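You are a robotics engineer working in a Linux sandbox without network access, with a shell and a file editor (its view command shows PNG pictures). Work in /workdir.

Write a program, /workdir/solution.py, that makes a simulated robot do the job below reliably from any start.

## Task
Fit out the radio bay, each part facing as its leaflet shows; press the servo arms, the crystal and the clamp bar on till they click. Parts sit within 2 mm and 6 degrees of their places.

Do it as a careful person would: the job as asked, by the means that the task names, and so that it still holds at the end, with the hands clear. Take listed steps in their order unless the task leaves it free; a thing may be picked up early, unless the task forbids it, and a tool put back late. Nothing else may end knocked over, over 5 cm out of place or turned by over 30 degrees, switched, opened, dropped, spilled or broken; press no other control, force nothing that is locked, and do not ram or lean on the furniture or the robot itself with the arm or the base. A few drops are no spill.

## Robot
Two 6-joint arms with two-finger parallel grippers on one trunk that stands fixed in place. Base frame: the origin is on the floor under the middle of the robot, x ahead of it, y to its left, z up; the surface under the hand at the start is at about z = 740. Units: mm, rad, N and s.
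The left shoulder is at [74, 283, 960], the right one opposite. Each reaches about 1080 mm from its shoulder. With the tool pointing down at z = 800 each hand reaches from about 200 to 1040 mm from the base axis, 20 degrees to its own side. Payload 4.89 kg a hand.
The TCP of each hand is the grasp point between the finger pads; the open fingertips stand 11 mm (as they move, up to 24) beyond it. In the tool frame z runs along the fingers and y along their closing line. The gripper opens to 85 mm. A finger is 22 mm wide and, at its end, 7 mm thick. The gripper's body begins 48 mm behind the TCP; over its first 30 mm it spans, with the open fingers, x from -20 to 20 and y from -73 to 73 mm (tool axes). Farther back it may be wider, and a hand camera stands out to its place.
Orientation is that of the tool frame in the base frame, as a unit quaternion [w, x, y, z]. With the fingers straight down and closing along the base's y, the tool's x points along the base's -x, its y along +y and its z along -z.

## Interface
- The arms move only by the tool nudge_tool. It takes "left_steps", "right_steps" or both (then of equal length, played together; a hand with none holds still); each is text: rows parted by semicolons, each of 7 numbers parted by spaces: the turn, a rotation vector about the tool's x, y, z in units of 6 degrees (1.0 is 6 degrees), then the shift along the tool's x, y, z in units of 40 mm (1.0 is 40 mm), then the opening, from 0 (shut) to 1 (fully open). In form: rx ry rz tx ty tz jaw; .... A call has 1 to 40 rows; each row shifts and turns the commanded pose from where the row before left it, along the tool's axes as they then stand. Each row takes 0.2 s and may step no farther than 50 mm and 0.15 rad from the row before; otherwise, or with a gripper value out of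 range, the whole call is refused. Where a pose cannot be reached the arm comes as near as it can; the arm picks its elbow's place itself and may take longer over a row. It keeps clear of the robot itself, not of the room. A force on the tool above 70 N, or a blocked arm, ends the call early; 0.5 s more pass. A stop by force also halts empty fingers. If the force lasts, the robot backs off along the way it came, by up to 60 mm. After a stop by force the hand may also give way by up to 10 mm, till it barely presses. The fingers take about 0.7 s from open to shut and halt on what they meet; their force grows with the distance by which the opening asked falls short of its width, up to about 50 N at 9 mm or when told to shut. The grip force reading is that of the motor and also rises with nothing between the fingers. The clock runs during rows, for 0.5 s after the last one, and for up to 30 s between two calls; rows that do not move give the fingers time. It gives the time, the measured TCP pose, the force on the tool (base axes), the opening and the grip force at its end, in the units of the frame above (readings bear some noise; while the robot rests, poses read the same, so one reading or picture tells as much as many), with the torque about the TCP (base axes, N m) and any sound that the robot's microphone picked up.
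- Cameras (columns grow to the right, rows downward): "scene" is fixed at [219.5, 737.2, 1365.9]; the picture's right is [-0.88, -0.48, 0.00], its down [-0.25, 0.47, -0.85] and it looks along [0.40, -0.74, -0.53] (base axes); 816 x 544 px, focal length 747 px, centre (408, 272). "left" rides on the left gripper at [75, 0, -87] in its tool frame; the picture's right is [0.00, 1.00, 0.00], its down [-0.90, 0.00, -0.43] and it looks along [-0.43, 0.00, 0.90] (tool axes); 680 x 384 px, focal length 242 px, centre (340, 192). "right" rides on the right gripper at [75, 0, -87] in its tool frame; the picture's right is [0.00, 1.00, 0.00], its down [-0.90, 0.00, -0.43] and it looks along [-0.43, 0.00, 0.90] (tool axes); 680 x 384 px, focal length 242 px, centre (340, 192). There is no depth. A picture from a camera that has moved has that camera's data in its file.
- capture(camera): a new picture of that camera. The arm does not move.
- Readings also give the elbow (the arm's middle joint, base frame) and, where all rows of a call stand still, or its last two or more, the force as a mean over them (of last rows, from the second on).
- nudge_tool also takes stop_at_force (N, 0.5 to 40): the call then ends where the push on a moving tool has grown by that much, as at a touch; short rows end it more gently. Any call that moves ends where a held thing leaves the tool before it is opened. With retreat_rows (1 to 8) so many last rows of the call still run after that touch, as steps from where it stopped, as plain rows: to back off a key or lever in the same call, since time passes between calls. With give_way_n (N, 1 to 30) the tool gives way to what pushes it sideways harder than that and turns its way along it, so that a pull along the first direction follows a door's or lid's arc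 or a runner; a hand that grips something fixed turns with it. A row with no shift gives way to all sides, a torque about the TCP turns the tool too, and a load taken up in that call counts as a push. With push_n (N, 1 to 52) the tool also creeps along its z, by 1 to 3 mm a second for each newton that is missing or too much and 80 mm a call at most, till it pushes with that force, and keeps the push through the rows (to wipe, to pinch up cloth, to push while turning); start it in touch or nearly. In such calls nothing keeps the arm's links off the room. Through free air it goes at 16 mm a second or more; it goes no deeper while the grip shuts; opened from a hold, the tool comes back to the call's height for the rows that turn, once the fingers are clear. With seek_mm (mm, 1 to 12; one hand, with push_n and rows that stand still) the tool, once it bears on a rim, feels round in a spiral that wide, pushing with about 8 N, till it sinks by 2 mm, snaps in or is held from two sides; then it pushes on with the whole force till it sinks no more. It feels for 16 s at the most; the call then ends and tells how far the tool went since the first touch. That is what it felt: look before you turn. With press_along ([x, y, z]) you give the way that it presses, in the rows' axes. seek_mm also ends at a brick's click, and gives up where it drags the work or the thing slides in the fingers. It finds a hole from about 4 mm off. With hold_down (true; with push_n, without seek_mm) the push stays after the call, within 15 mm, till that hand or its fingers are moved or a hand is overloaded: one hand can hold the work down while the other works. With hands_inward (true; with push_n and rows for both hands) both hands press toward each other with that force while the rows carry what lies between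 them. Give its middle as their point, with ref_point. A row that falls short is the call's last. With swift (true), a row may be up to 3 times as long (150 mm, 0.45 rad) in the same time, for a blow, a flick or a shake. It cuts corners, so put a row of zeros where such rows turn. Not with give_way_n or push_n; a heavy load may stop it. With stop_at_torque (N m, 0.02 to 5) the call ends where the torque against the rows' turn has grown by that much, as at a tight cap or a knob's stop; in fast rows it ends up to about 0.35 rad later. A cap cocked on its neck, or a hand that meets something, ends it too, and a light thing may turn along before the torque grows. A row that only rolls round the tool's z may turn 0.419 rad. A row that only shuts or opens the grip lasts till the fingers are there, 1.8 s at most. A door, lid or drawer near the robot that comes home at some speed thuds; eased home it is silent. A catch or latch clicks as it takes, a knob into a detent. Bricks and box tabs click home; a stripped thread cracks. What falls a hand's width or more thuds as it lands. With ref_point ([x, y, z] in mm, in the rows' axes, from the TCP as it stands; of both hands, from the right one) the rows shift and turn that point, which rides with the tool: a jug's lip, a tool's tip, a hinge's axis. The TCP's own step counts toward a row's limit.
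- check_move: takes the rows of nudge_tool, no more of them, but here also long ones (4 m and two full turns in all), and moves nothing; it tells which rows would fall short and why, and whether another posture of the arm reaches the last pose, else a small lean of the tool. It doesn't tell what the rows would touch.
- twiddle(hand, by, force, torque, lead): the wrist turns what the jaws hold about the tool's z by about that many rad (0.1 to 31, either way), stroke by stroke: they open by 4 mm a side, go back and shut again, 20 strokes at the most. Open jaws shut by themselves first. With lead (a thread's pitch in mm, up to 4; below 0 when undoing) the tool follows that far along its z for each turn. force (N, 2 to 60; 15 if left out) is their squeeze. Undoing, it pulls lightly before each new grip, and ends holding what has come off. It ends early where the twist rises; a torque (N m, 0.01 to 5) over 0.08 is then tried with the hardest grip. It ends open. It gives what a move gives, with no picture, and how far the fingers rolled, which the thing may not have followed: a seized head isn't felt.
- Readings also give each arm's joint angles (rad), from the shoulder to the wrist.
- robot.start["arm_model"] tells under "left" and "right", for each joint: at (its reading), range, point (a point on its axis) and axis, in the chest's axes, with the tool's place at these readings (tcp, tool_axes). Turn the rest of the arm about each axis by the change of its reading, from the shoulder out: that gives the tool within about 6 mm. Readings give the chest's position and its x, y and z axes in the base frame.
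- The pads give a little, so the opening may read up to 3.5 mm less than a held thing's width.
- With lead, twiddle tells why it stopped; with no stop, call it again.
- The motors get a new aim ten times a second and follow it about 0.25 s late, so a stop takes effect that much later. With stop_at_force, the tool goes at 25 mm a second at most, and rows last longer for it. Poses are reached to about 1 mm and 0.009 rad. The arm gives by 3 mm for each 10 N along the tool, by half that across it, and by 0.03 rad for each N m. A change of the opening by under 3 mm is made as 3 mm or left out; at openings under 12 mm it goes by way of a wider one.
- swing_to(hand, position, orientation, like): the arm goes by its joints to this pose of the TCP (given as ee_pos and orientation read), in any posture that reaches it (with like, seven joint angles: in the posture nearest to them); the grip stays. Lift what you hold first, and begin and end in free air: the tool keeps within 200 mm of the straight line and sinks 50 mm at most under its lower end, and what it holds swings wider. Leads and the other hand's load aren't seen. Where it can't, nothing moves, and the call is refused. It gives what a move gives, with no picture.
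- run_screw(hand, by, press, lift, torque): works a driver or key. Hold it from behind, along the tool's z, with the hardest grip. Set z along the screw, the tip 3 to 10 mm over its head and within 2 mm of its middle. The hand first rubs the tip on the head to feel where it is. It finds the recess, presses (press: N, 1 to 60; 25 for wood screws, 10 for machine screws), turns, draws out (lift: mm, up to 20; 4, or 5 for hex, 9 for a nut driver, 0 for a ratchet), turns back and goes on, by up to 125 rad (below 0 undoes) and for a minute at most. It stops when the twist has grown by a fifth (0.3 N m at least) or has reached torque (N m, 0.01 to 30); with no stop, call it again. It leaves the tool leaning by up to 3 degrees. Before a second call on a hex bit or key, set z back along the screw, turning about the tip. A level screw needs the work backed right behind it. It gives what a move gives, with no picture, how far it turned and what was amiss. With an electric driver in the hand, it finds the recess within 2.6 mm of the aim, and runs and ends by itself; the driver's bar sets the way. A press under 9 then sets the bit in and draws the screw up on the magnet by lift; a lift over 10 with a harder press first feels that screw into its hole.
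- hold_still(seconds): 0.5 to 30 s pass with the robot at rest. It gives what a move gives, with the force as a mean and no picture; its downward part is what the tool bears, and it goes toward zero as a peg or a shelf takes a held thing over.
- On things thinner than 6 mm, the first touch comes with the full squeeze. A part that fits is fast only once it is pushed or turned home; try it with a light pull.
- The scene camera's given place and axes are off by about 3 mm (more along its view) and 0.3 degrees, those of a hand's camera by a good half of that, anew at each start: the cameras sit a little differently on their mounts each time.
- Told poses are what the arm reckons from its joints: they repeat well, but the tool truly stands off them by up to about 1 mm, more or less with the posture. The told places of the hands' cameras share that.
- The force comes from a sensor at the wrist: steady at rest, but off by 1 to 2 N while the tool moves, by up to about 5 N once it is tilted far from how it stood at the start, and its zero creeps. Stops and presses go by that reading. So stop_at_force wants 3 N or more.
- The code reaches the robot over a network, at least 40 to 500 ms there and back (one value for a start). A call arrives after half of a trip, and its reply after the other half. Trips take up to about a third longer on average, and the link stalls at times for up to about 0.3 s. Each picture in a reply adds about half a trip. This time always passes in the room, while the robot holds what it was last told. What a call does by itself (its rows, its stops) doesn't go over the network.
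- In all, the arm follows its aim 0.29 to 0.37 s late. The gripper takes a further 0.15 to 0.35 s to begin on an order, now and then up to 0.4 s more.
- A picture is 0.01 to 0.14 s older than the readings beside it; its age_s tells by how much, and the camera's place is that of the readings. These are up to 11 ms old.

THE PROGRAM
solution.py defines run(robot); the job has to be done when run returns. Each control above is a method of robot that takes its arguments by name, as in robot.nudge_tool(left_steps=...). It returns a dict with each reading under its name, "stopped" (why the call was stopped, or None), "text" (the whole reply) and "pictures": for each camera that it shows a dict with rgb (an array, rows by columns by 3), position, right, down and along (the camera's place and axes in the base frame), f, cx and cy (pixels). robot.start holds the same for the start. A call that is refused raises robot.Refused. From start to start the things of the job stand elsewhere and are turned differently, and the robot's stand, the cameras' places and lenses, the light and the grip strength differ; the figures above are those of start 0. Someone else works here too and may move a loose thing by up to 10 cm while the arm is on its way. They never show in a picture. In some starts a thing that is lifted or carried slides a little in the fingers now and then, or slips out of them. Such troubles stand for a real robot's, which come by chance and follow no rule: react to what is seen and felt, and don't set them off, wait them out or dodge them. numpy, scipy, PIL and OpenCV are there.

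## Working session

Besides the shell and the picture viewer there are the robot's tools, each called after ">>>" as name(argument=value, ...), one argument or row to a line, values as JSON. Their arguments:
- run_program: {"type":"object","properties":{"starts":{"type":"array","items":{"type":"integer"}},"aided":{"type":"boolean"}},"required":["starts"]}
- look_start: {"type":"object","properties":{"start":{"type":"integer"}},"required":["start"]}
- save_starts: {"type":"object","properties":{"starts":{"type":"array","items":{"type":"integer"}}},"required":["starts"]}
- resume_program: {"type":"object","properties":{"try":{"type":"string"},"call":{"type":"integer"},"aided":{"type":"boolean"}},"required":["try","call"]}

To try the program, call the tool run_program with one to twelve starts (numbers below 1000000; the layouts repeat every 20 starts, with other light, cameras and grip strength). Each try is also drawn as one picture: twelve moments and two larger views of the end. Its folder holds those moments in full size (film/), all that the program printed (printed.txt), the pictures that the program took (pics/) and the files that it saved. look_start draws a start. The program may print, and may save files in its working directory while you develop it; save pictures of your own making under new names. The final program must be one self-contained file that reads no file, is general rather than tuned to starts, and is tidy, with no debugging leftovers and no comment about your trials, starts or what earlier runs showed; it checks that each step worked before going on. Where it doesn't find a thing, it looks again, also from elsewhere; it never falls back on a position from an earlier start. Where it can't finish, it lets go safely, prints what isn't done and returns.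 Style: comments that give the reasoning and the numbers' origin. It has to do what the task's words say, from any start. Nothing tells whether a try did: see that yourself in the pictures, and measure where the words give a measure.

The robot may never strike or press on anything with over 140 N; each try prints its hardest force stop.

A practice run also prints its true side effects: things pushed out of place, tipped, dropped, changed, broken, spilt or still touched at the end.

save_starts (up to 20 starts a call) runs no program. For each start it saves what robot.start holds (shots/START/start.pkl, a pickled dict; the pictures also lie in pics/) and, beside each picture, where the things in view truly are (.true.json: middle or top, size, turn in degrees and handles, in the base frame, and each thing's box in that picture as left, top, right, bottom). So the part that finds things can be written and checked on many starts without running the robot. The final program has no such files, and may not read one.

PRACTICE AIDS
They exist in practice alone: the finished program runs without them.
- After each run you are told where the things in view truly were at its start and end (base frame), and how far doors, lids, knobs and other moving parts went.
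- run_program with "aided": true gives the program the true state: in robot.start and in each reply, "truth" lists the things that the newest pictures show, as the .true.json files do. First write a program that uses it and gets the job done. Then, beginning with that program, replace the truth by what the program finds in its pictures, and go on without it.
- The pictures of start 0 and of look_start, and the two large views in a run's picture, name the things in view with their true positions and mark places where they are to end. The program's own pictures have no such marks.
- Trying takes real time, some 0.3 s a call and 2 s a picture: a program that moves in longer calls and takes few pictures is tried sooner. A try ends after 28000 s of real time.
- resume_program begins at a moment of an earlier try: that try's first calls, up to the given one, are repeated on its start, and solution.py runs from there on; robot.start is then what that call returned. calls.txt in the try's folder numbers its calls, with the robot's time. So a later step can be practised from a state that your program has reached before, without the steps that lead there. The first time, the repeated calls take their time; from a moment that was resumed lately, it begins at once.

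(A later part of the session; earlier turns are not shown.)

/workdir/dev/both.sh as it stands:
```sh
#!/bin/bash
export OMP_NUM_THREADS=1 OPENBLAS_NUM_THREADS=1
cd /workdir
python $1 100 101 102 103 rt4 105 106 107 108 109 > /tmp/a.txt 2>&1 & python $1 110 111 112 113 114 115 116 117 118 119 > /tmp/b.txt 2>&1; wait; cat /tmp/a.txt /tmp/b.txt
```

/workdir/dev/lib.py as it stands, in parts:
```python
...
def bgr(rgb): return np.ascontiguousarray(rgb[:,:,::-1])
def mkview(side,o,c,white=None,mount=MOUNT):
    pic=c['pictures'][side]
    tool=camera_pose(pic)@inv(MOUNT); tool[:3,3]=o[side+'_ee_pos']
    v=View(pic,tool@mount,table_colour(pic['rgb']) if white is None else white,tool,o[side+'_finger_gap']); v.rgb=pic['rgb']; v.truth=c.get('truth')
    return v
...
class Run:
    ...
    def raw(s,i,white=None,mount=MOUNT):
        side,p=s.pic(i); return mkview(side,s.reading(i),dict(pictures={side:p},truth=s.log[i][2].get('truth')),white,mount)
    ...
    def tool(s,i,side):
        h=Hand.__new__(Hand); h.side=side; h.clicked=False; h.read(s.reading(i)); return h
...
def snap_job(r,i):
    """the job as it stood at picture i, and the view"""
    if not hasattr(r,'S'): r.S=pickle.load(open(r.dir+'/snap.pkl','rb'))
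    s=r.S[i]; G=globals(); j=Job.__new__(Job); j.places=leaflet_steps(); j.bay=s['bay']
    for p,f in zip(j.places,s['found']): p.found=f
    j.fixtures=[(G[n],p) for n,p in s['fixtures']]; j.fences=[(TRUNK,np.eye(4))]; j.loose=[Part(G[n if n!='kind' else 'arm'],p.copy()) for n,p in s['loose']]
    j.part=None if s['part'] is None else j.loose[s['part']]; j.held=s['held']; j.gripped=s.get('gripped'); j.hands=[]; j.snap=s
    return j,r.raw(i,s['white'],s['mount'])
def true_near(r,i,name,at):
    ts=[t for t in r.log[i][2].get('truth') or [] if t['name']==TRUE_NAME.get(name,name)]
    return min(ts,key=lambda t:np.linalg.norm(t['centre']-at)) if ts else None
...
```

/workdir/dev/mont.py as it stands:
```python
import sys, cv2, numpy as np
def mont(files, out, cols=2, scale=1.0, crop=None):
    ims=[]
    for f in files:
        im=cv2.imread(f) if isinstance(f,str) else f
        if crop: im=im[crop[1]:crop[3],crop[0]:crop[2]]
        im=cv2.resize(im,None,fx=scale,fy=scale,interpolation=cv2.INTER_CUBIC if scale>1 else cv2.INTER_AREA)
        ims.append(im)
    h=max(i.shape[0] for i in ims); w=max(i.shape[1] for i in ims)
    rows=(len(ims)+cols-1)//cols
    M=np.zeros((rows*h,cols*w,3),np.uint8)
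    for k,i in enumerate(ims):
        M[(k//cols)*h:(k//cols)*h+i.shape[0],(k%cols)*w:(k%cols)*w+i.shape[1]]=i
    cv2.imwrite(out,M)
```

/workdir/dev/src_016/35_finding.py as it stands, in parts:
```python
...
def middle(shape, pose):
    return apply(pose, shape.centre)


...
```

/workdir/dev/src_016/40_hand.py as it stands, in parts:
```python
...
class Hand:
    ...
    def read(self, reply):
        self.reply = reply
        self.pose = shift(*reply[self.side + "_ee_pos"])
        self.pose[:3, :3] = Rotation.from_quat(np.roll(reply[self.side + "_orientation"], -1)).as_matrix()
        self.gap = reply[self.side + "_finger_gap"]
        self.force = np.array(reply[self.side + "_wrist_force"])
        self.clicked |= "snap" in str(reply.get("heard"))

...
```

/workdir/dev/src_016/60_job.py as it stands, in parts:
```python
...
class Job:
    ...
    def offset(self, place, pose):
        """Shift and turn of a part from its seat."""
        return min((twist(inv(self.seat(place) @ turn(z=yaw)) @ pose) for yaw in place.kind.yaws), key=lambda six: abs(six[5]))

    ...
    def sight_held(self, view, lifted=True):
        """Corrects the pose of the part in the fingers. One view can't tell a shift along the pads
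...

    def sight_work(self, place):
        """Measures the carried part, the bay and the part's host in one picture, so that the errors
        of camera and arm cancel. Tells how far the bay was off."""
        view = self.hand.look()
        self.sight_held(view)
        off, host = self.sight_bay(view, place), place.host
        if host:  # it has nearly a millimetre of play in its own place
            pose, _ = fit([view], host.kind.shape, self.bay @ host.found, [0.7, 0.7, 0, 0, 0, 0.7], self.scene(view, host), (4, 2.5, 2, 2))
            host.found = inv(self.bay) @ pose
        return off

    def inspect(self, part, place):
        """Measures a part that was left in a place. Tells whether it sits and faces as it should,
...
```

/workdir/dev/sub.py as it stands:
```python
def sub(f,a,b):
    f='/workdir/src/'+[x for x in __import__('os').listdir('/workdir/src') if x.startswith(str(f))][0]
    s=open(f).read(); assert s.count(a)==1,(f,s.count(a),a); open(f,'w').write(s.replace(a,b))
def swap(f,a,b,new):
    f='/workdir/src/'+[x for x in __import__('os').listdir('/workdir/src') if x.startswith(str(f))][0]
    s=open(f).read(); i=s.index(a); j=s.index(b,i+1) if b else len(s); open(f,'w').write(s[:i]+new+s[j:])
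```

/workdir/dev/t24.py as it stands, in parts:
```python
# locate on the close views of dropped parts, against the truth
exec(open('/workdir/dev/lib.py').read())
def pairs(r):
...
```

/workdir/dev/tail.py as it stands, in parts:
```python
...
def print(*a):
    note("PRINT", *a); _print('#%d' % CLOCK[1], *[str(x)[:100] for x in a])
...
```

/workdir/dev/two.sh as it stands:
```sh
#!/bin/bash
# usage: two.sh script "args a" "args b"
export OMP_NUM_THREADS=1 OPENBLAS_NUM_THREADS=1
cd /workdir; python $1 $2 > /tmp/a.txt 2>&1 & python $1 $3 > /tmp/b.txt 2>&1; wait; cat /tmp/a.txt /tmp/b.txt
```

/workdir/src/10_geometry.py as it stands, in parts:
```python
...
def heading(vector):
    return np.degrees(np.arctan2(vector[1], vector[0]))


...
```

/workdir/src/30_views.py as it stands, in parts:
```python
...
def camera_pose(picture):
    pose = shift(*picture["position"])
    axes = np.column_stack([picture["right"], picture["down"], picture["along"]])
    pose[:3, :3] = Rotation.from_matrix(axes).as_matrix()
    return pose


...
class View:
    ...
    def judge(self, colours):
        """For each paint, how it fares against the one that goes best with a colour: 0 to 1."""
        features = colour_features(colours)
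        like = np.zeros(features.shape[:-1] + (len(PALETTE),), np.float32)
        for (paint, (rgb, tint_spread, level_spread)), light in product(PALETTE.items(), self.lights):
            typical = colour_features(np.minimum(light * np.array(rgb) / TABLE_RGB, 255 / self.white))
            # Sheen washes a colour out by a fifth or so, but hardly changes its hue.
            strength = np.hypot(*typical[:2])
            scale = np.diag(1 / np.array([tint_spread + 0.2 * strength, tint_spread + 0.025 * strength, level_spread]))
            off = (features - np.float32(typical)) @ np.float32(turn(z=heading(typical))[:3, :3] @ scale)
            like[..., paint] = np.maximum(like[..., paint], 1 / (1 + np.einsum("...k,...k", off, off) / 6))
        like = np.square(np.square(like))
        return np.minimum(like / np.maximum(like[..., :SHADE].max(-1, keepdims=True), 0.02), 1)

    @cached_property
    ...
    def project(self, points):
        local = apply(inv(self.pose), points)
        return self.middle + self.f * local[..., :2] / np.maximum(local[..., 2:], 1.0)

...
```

View /workdir/dev/m1.png

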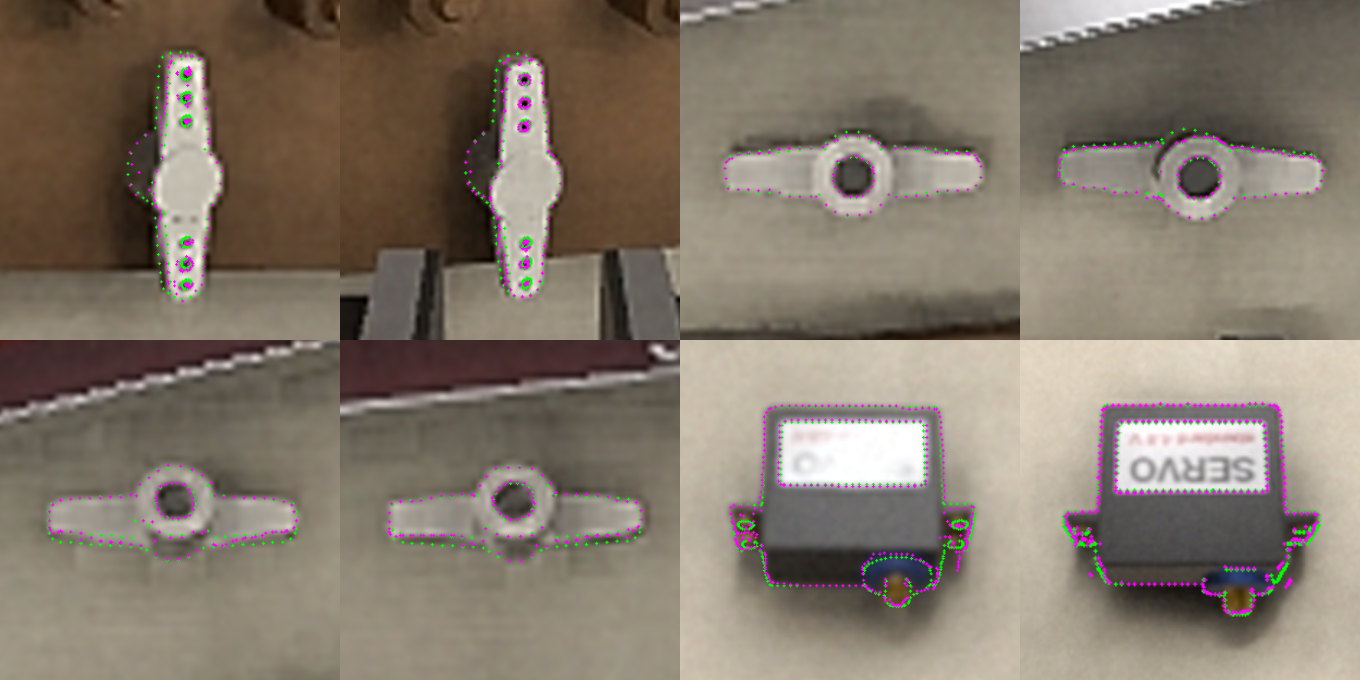

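```bash
cd /workdir && cat > /tmp/e.py <<'EOF'
exec(open('/workdir/dev/sub.py').read())
sub(30,'''        like = np.square(np.square(like))
''','''        like = np.square(np.square(like))
        like[..., BLACK] = np.maximum(like[..., BLACK], 0.55 * like[..., STEEL])  # black plastic under a lamp
''')
EOF
python /tmp/e.py; dev/two.sh dev/t24.py "start215:servo" "start222:servo"; time dev/both.sh dev/t11.py
```

```text
start215 [113] servo e [0.1 0.2 0.1] tilt 90/90 q0.64   [0.18, 0.59, 0.31, 0.23, 0.24, 0.23] 4s
start215 [113, 115] servo e [0.3 0.3 0.1] tilt 90/90 q0.66   [0.14, 0.61, 0.45, 0.16, 0.21, 0.19] 8s
start222 [89] servo e [-0.2  0.4  0.1] tilt 90/90 q0.78   [] 0s
start222 [89, 91] servo e [-0.2  0.6  0.1] tilt 90/90 q0.81   [] 1s
start222 [101] servo e [-0.5 -0.   0.1] tilt 90/90 q0.72   [0.22, 0.66, 0.51, 0.29, 0.33, 0.29] 4s
start222 [101, 103] servo e [-0.5  0.2  0.1] tilt 90/90 q0.73   [0.19, 0.67, 0.54, 0.25, 0.3, 0.28] 8s
100 |bay 0.79 |board 0.58(0,180) |tray 0.63 |bar 0.81 |arm 0.67 0.69 0.69 |servo 0.66 0.64 0.63 |receiver 0.76 |pack 0.91 |crystal 0.64(1,6) 49s
101 |bay 0.84 |board 0.66(1,179) |tray 0.50 |bar 0.71 |arm 0.67 0.69 0.65 |servo 0.76 0.58 0.57 |receiver 0.77 |pack 0.81 |crystal 0.64 35s
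102 |bay 0.85 |board 0.71(1,180) |tray 0.64 |bar 0.84 |arm 0.65 0.69 0.66 |servo 0.77 0.76 0.69 |receiver 0.81 |pack 0.88 |crystal 0.85 74s
103 |bay 0.78 |board 0.68(0,180) |tray 0.60 |bar 0.82 |arm 0.73 0.71 0.67 |servo 0.79 0.72 0.71 |receiver 0.66 |pack 0.77 |crystal 0.66(1,5) 24s
rt4 |bay 0.75 |board 0.69(0,180) |tray 0.64(5,0) |bar 0.89 |arm 0.50 0.54 0.54 |servo 0.68 0.72 0.69 |receiver 0.82 |pack 0.79 |crystal 0.78 21s
105 |bay 0.83 |board 0.70(0,180) |tray 0.63(4,1) |bar 0.77 |arm 0.75 0.73 0.74 |servo 0.80 0.78 0.76 |receiver 0.78 |pack 0.89 |crystal 0.82 13s
106 |bay 0.87 |board 0.69(1,180) |tray 0.77 |bar 0.90 |arm 0.77 0.77 0.77 |servo 0.80 0.79 0.78 |receiver 0.80 |pack 0.92 |crystal 0.86 54s
107 |bay 0.73 |board 0.61(0,180) |tray 0.65 |bar 0.89 |arm 0.58 0.54 0.52 |servo 0.60 0.60 0.59 |receiver 0.72 |pack 0.82 |crystal 0.69 45s
108 |bay 0.87 |board 0.76(1,180) |tray 0.49 |bar 0.94 |arm 0.64 0.75 0.75 |servo 0.83 0.79 0.74 |receiver 0.83 |pack 0.95 |crystal 0.75 15s
109 |bay 0.83 |board 0.71 |tray 0.63 |bar 0.92 |arm 0.70 0.73 0.71 |servo 0.70 0.64 0.60 |receiver 0.77 |pack 0.87 |crystal 0.46(7,72) 69s
110 |bay 0.80 |board 0.69 |tray 0.58 |bar 0.92 |arm 0.69 0.76 0.76 |servo 0.70 0.69 0.65 |receiver 0.70 |pack 0.88 |crystal 0.82 43s
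111 |bay 0.86 |board 0.70 |tray 0.60 |bar 0.94 |arm 0.67 0.68 0.66 |servo 0.77 0.72 0.75 |receiver 0.81 |pack 0.95 |crystal 0.85 27s
112 |bay 0.87 |board 0.67(0,180) |tray 0.55 |bar 0.79 |arm 0.65 0.65 0.65 |servo 0.82 0.79 0.75 |receiver 0.73 |pack 0.91 |crystal 0.66 21s
113 |bay 0.84 |board 0.70(0,180) |tray 0.48 |bar 0.94 |arm 0.71 0.72 0.72 |servo 0.72 0.70 0.69 |receiver 0.79 |pack 0.94 |crystal 0.84 23s
114 |bay 0.80 |board 0.71(1,179) |tray 0.63 |bar 0.91 |arm 0.68 0.74 0.70 |servo 0.73 0.75 0.73 |receiver 0.80 |pack 0.95 |crystal 0.82 13s
115 |bay 0.74 |board 0.67(1,180) |tray 0.64 |bar 0.87 |arm 0.57 0.52 0.55 |servo 0.79 0.73 0.65 |receiver 0.67 |pack 0.90 |crystal 0.73 49s
116 |bay 0.85 |board 0.69 |tray 0.65 |bar 0.94 |arm 0.56 0.62 0.61 |servo 0.74 0.73 0.70 |receiver 0.81 |pack 0.88 |crystal 0.82 31s
117 |bay 0.85 |board 0.69(0,180) |tray 0.59 |bar 0.81 |arm 0.74 0.72 0.69 |servo 0.79 0.76 0.72 |receiver 0.83 |pack 0.93 |crystal 0.75 16s
118 |bay 0.79 |board 0.66 |tray 0.61 |bar 0.59 |arm 0.50 0.54 0.61 |servo 0.71 0.67 0.58 |receiver 0.70 |pack 0.82 |crystal 0.72 26s
119 |bay 0.87 |board 0.72(2,180) |tray 0.48(5,0) |bar 0.93 |arm 0.67 0.71 0.69 |servo 0.76 0.72 0.72 |receiver 0.77 |pack 0.90 |crystal 0.79 12s
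real	6m53.823s
user	11m25.393s
sys	0m0.603s
```

```bash
cd /workdir && cat > dev/t26.py <<'EOF'
# held and inspect fits on logged runs (>=014), against the truth
exec(open('/workdir/dev/lib.py').read())
class H: pass
def go(tag,names):
    r=Run(tag); snap_job(r,[k for k,l in enumerate(r.log) if l[0]=='capture'][1]); out=[]
    for i in sorted(r.S):
        by=r.S[i]['by']
        if by not in('sight_work','inspect','take'): continue
        j,v=snap_job(r,i); N=[]
        globals()['note']=lambda *a:N.append(a)
        if j.part and j.gripped is not None and j.part.kind.name in names:
            j.check_grip=lambda:None; j.sight_held(v,by!='take'); k=j.part.kind; p=v.tool@j.held
            t=true_near(r,i,k.name,middle(k.shape,p))
            if t: 
                e=v.tool[:3,:3].T@(middle(k.shape,p)-t['centre']); ey=(heading(p[:3,0])-t['yaw']+90)%180-90
                out.append((by,k.name,tag,i,max(N[-1][1]),*e,ey))
        elif by=='inspect':
            pl=next(p for p in j.places if p.found is None)
            if pl.kind.name not in names: continue
            part=min([p for p in j.loose if p.kind is pl.kind],key=lambda p:np.linalg.norm(j.offset(pl,p.pose)[:3]))
            j.hand=H(); j.hand.grip=lambda g:None; j.hand.look=lambda:v
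            try: ok,yaw=j.inspect(part,pl)
            except Mishap as m: print(tag,i,m); continue
            k=part.kind; p=part.pose; t=true_near(r,i,k.name,middle(k.shape,p))
            if t:
                e=(middle(k.shape,p)-t['centre']); ey=(heading(p[:3,0])-t['yaw']+90)%180-90
                out.append((by,k.name,tag,i,N[-1][2],*e,ey))
                if not ok: print('not ok',tag,i,N[-1][1:],t['centre'],t['tilt'])
    return out
names=sys.argv[1].replace('_',' ').split(','); A=[x for tag in sys.argv[2:] for x in go(tag,names)]
for n in names:
    for by in ('take','sight_work','inspect'):
        B=[x for x in A if x[0]==by and x[1]==n]; E=np.array([x[4:] for x in B])
        if len(B):
            print(n,by,len(B),'q',np.percentile(E[:,0],[0,10,50]),'med',np.median(E[:,1:],0),'std',np.std(E[:,1:],0))
            for x,e in zip(B,E):
                if abs(e[4])>3 or np.abs(e[1:4]-np.median(E[:,1:4],0)).max()>2.2: print('    ',x[2],x[3],e)
EOF
dev/two.sh dev/t26.py "servo_arm start202 start204 start207 start211 start212 start213 start214 start215 start216 start217 start218 start219" "servo,crystal start202 start204 start207 start211 start212 start213 start214 start215 start216 start217 start218 start219"
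```

```text
servo arm take 34 q [0.33 0.46 0.62] med [0.14 0.09 0.39 0.18] std [0.71 0.37 0.21 0.4 ]
servo arm sight_work 119 q [0.3  0.42 0.58] med [ 0.08 -0.    0.06  0.  ] std [0.54 0.41 0.32 0.46]
servo arm inspect 59 q [0.39 0.52 0.66] med [-0.16  0.09  0.18 -0.21] std [0.62 0.37 0.51 0.59]
servo take 37 q [0.62 0.67 0.74] med [-0.02  0.16 -0.46  0.04] std [0.61 0.45 0.17 0.34]
servo sight_work 104 q [0.48 0.6  0.7 ] med [-0.09 -0.02  0.02 -0.02] std [0.55 0.41 0.56 0.38]
servo inspect 33 q [0.58 0.61 0.66] med [-0.2  -0.13  0.62 -0.1 ] std [0.64 0.38 0.03 0.36]
crystal take 12 q [0.47 0.48 0.55] med [ 0.08  0.07  0.61 -0.2 ] std [0.6  0.37 0.01 1.1 ]
crystal sight_work 35 q [0.22 0.25 0.44] med [-0.07 -0.11  0.41 -0.07] std [0.35 0.35 0.6  0.64]
crystal inspect 19 q [0.65 0.68 0.73] med [ 0.   -0.05 -0.46 -0.03] std [0.41 0.81 0.49 0.47]
```

```bash
cd /workdir && cat > dev/t27.py <<'EOF'
# crops round a truth thing: python dev/t27.py name tag by ...
exec(open('/workdir/dev/lib.py').read())
name=sys.argv[1].replace('_',' '); ims=[]
for a in sys.argv[2:]:
    tag,_,sel=a.partition(':'); r=Run(tag); C=[]
    for i,l in enumerate(r.log):
        if l[0]=='capture':
            for t in l[2].get('truth') or []:
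                if name in t['name']:
                    p=r.log[i][2]['pictures'][l[1]['camera']]; d=np.linalg.norm(np.array(p['position'])-t['centre']); C.append((d,i,t))
    C=[c for c in C if str(c[1]) in sel.split(',')] if sel else sorted(C,key=lambda c:c[0])[:24:3]
    for d,i,t in C:
        v=r.raw(i); px=v.project(np.array(t['centre'])).astype(int); R=int(48*v.f/d)
        im=cv2.copyMakeBorder(bgr(v.rgb),200,200,200,200,0)[px[1]+200-R:px[1]+200+R,px[0]+200-R:px[0]+200+R]
        im=cv2.resize(im,(320,320),interpolation=cv2.INTER_CUBIC); cv2.putText(im,'%d y%s t%s'%(i,t['yaw'],t['tilt']),(3,14),0,.5,(0,255,0),1); ims.append(im)
mont(ims,'dev/m1.png',4)
EOF
python dev/t27.py receiver_pack start217 start219
```

```text
Traceback (most recent call last):
  File "/workdir/dev/t27.py", line 15, in <module>
    im=cv2.resize(im,(320,320),interpolation=cv2.INTER_CUBIC); cv2.putText(im,'%d y%s t%s'%(i,t['yaw'],t['tilt']),(3,14),0,.5,(0,255,0),1); ims.append(im)
cv2.error: OpenCV(4.12.0) /io/opencv/modules/imgproc/src/resize.cpp:4208: error: (-215:Assertion failed) !ssize.empty() in function 'resize'
```

View /workdir/dev/m1.png

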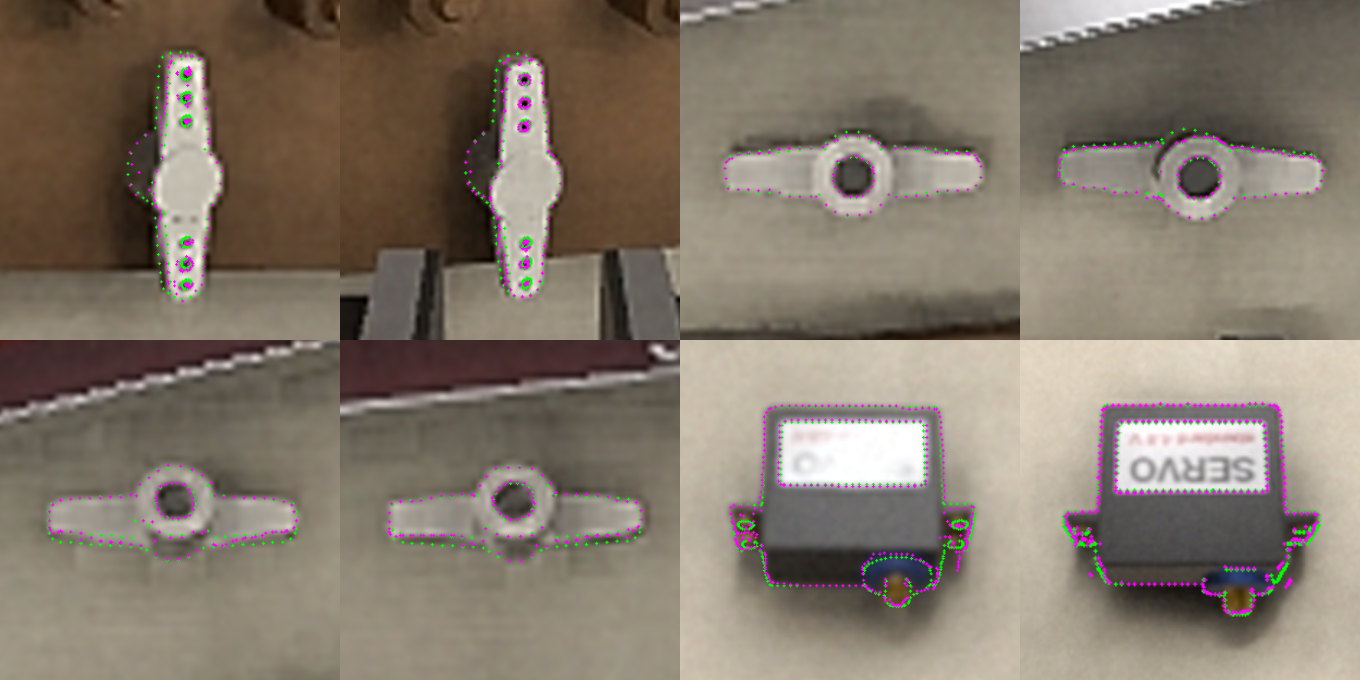

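```bash
cd /workdir && sed -i "s/; C.append((d,i,t))/; q=apply(inv(camera_pose(p)),t['centre']); C+=[(d,i,t)] if abs(q[0])<q[2] and abs(q[1])<.7*q[2] else []/" dev/t27.py && python dev/t27.py receiver_pack start217 start219
```

```text
(no output)
```

View /workdir/dev/m1.png

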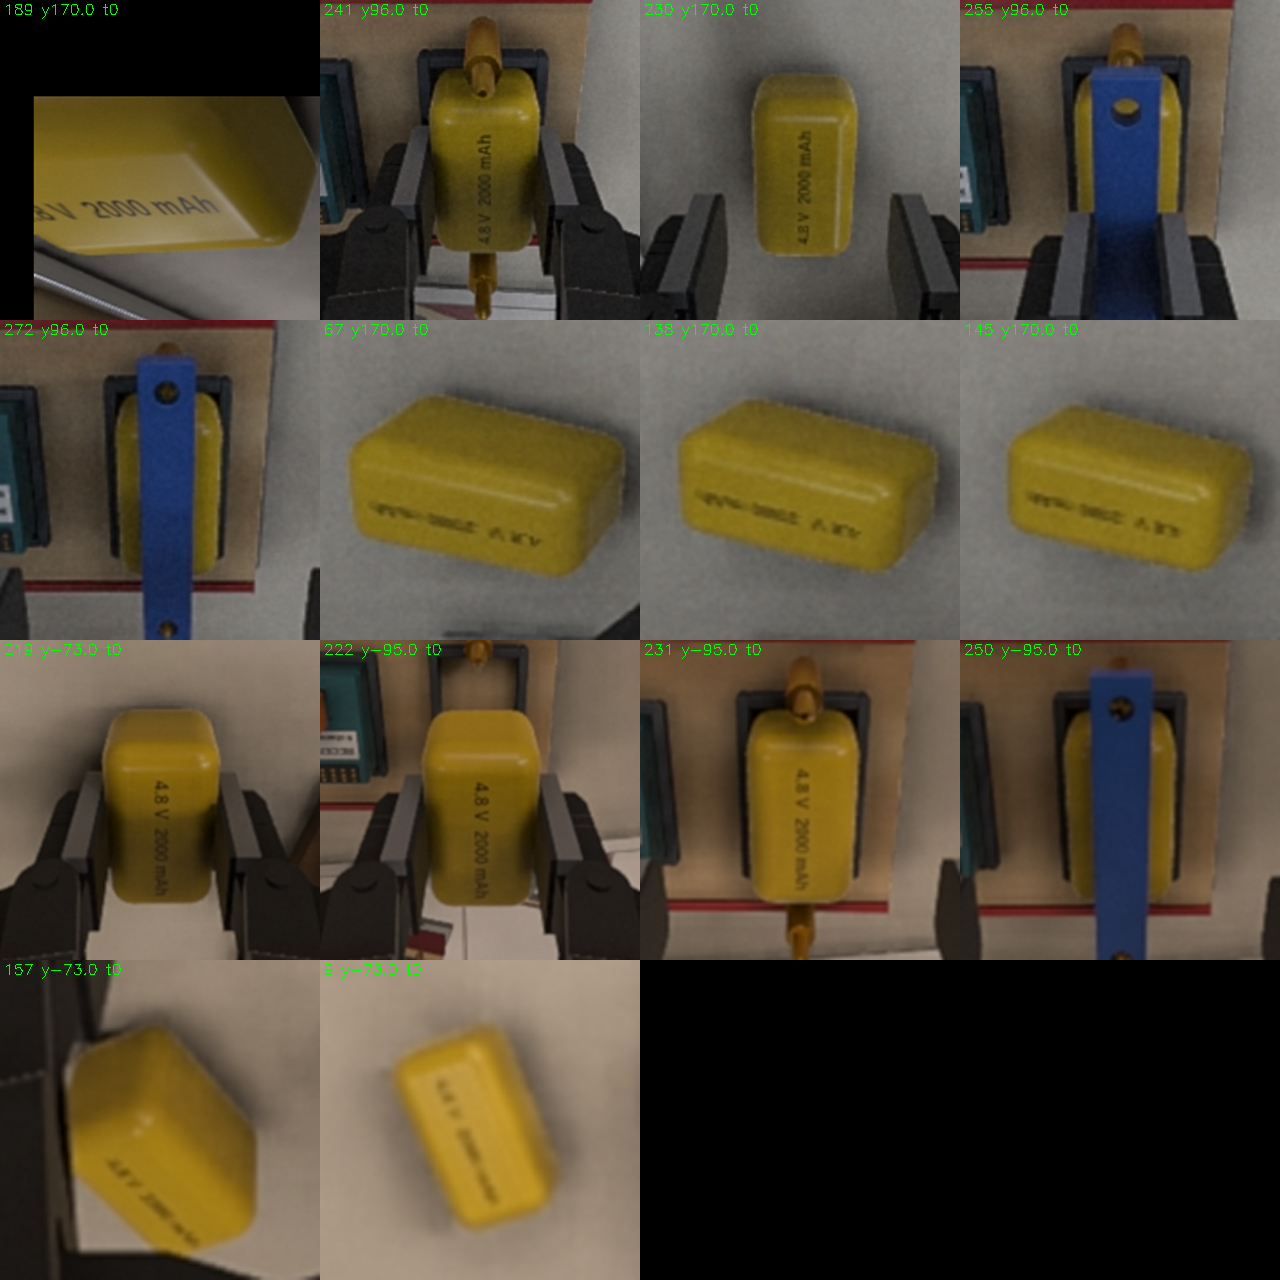

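```bash
cd /workdir && cat dev/rect.py; ls runs/00[2-8]*/pics | head -100; ls *.png dev/*.png 2>/dev/null; cat start0/pics/000_scene.true.json 2>/dev/null | head -c 3000; ls start0/pics shots/0 shots/0/pics
```

```text
import numpy as np, cv2
def rectify(c, org, yaw, z, xr, yr, s=6, grid=10):
    a=np.radians(yaw); ex=np.array([np.cos(a),np.sin(a),0]); ey=np.array([-np.sin(a),np.cos(a),0])
    u,v=np.meshgrid(np.arange(xr[0],xr[1],1/s),np.arange(yr[1],yr[0],-1/s))
    P=np.array([org[0],org[1],z])+u[...,None]*ex+v[...,None]*ey-c['position']
    d=P@c['along']
    w=cv2.remap(np.ascontiguousarray(c['rgb'][:,:,::-1]),(P@c['right']/d*c['f']+c['cx']-.5).astype('f4'),(P@c['down']/d*c['f']+c['cy']-.5).astype('f4'),cv2.INTER_CUBIC)
    if grid:
        for x in np.arange(np.ceil(xr[0]/grid)*grid,xr[1],grid):
            for y in np.arange(np.ceil(yr[0]/grid)*grid,yr[1],grid):
                cv2.circle(w,(int((x-xr[0])*s),int((yr[1]-y)*s)),2 if x==0 or y==0 else 1,(0,255,0),-1)
    return w
runs/002_start2/pics:
000_left.json
000_left.png
000_right.json
000_right.png
000_scene.json
000_scene.png
003_left.json
003_left.png
006_left.json
006_left.png
008_left.json
008_left.png
010_left.json
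010_left.png
013_left.json
013_left.png
015_left.json
015_left.png
017_left.json
017_left.png
020_left.json
020_left.png
022_left.json
022_left.png
024_left.json
024_left.png
025_scene.json
025_scene.png

runs/003_start2/pics:
000_left.json
000_left.png
000_right.json
000_right.png
000_scene.json
000_scene.png
003_left.json
003_left.png
006_left.json
006_left.png
008_left.json
008_left.png
010_left.json
010_left.png
012_left.json
012_left.png
015_left.json
015_left.png
017_left.json
017_left.png
019_left.json
019_left.png
022_left.json
022_left.png
024_left.json
024_left.png
027_left.json
027_left.png
029_left.json
029_left.png
031_left.json
031_left.png
033_left.json
033_left.png
036_left.json
036_left.png
038_left.json
038_left.png
041_left.json
041_left.png
046_left.json
046_left.png
048_left.json
048_left.png
050_left.json
050_left.png
053_left.json
053_left.png
055_left.json
055_left.png
058_left.json
058_left.png
060_left.json
060_left.png
065_left.json
065_left.png
068_left.json
068_left.png
070_left.json
070_left.png
073_left.json
073_left.png
075_left.json
075_left.png
078_left.json
078_left.png
080_left.json
080_left.png
085_left.json
dev/m1.png
dev/m2.png
shots/0:
pics
start.pkl

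shots/0/pics:
000_left.json
000_left.png
000_left.true.json
000_right.json
000_right.png
000_right.true.json
000_scene.json
000_scene.png
000_scene.true.json

start0/pics:
000_left.json
000_left.png
000_right.json
000_right.png
000_scene.json
000_scene.png
```

```bash
cd /workdir && python - <<'EOF'
exec(open('/workdir/dev/lib.py').read())
fs=sorted(glob.glob('runs/002_start2/pics/*_left.png'))+sorted(glob.glob('runs/003_start2/pics/*_left.png'))[:10]
mont([cv2.resize(cv2.imread(f),(340,192)) for f in fs],'dev/m1.png',4); print(fs)
print(open('shots/0/pics/000_scene.true.json').read()[:1500])
EOF
```

```text
['runs/002_start2/pics/000_left.png', 'runs/002_start2/pics/003_left.png', 'runs/002_start2/pics/006_left.png', 'runs/002_start2/pics/008_left.png', 'runs/002_start2/pics/010_left.png', 'runs/002_start2/pics/013_left.png', 'runs/002_start2/pics/015_left.png', 'runs/002_start2/pics/017_left.png', 'runs/002_start2/pics/020_left.png', 'runs/002_start2/pics/022_left.png', 'runs/002_start2/pics/024_left.png', 'runs/003_start2/pics/000_left.png', 'runs/003_start2/pics/003_left.png', 'runs/003_start2/pics/006_left.png', 'runs/003_start2/pics/008_left.png', 'runs/003_start2/pics/010_left.png', 'runs/003_start2/pics/012_left.png', 'runs/003_start2/pics/015_left.png', 'runs/003_start2/pics/017_left.png', 'runs/003_start2/pics/019_left.png', 'runs/003_start2/pics/022_left.png']
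{"time_s": 0.0, "things": [{"name": "radio bay", "centre": [734.0, 41.0, 781.0], "size": [270.0, 120.0, 83.0], "yaw": -94.0, "tilt": 0, "foot_top_z": [740.0, 823.0], "box": [219, 251, 403, 392]}, {"name": "standard servo", "centre": [649.0, 327.0, 762.0], "size": [20.0, 54.0, 45.0], "yaw": 139.0, "tilt": 0, "foot_top_z": [740.0, 785.0], "box": [205, 449, 259, 494]}, {"name": "standard servo", "centre": [723.0, 224.0, 762.0], "size": [20.0, 54.0, 45.0], "yaw": 127.0, "tilt": 0, "foot_top_z": [740.0, 785.0], "box": [215, 375, 261, 412]}, {"name": "standard servo", "centre": [734.0, 358.0, 762.0], "size": [20.0, 54.0, 45.0], "yaw": 69.0, "tilt": 0, "foot_top_z": [740.0, 785.0], "box": [134, 438, 172, 489]}, {"name": "radio receiver", "centre": [768.0, -197.0, 750.0], "size": [30.0, 46.0, 20.0], "yaw": 164.0, "tilt": 0, "foot_top_z": [740.0, 759.0], "box": [364, 229, 395, 254]}, {"name": "receiver pack", "centre": [594.0, -80.0, 754.0], "size": [29.0, 52.0, 29.0], "yaw": 112.0, "tilt": 0, "foot_top_z": [740.0, 769.0], "box": [425, 288, 461, 314]}, {"name": "servo arm", "centre": [525.0, 161.0, 765.0], "size": [12.0, 38.0, 10.0], "yaw": -75.0, "tilt": 0, "foot_top_z": [760.0, 769.0], "box": [391, 405, 423, 418]}, {"name": "servo arm", "centre": [535.0, 127.0, 765.0], "size": [12.0, 38.0, 10.0], "yaw": -75.0, "tilt": 0, "foot_top_z": [760.0, 769.0], "box": [398, 386, 429, 398]}, {"name": "servo arm", "centre": [544.0, 93.0, 765.0], "size": [12.0, 38.0, 10.0], "yaw": -75.0, "tilt": 
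```

View /workdir/dev/m1.png

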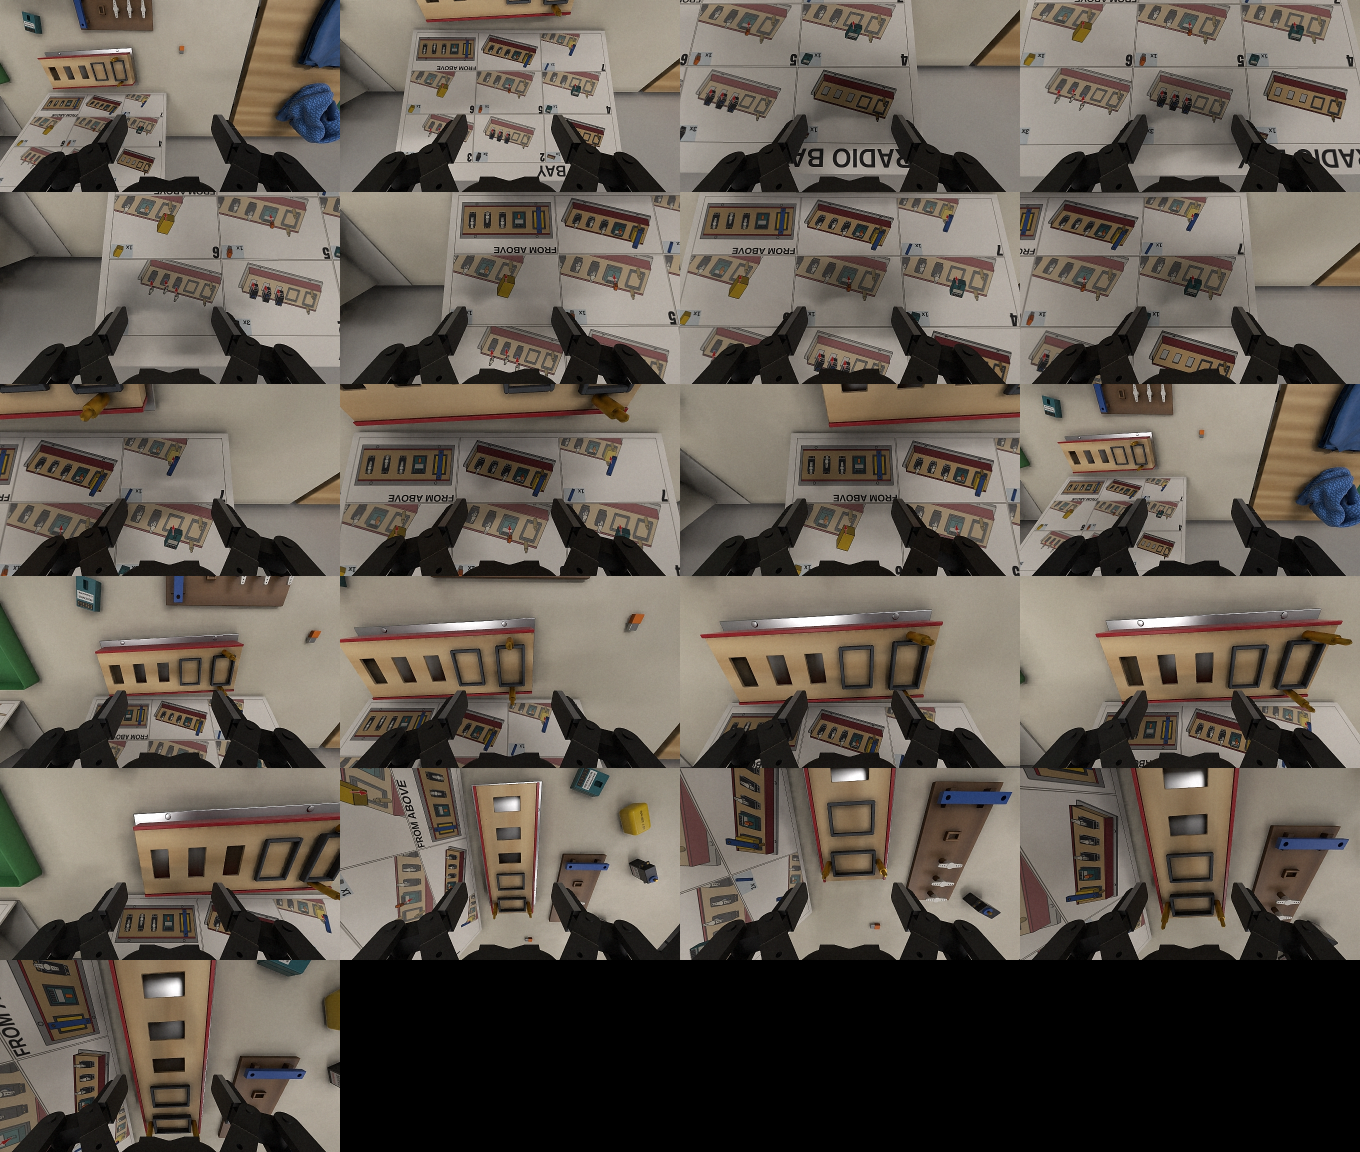

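```bash
cd /workdir && python - <<'EOF'
import cv2,numpy as np
a=cv2.imread('runs/002_start2/pics/015_left.png')[20:230,20:460][::-1,::-1]
cv2.imwrite('dev/m1.png',cv2.resize(a,None,fx=3,fy=3,interpolation=cv2.INTER_CUBIC))
EOF
```

```text
(no output)
```

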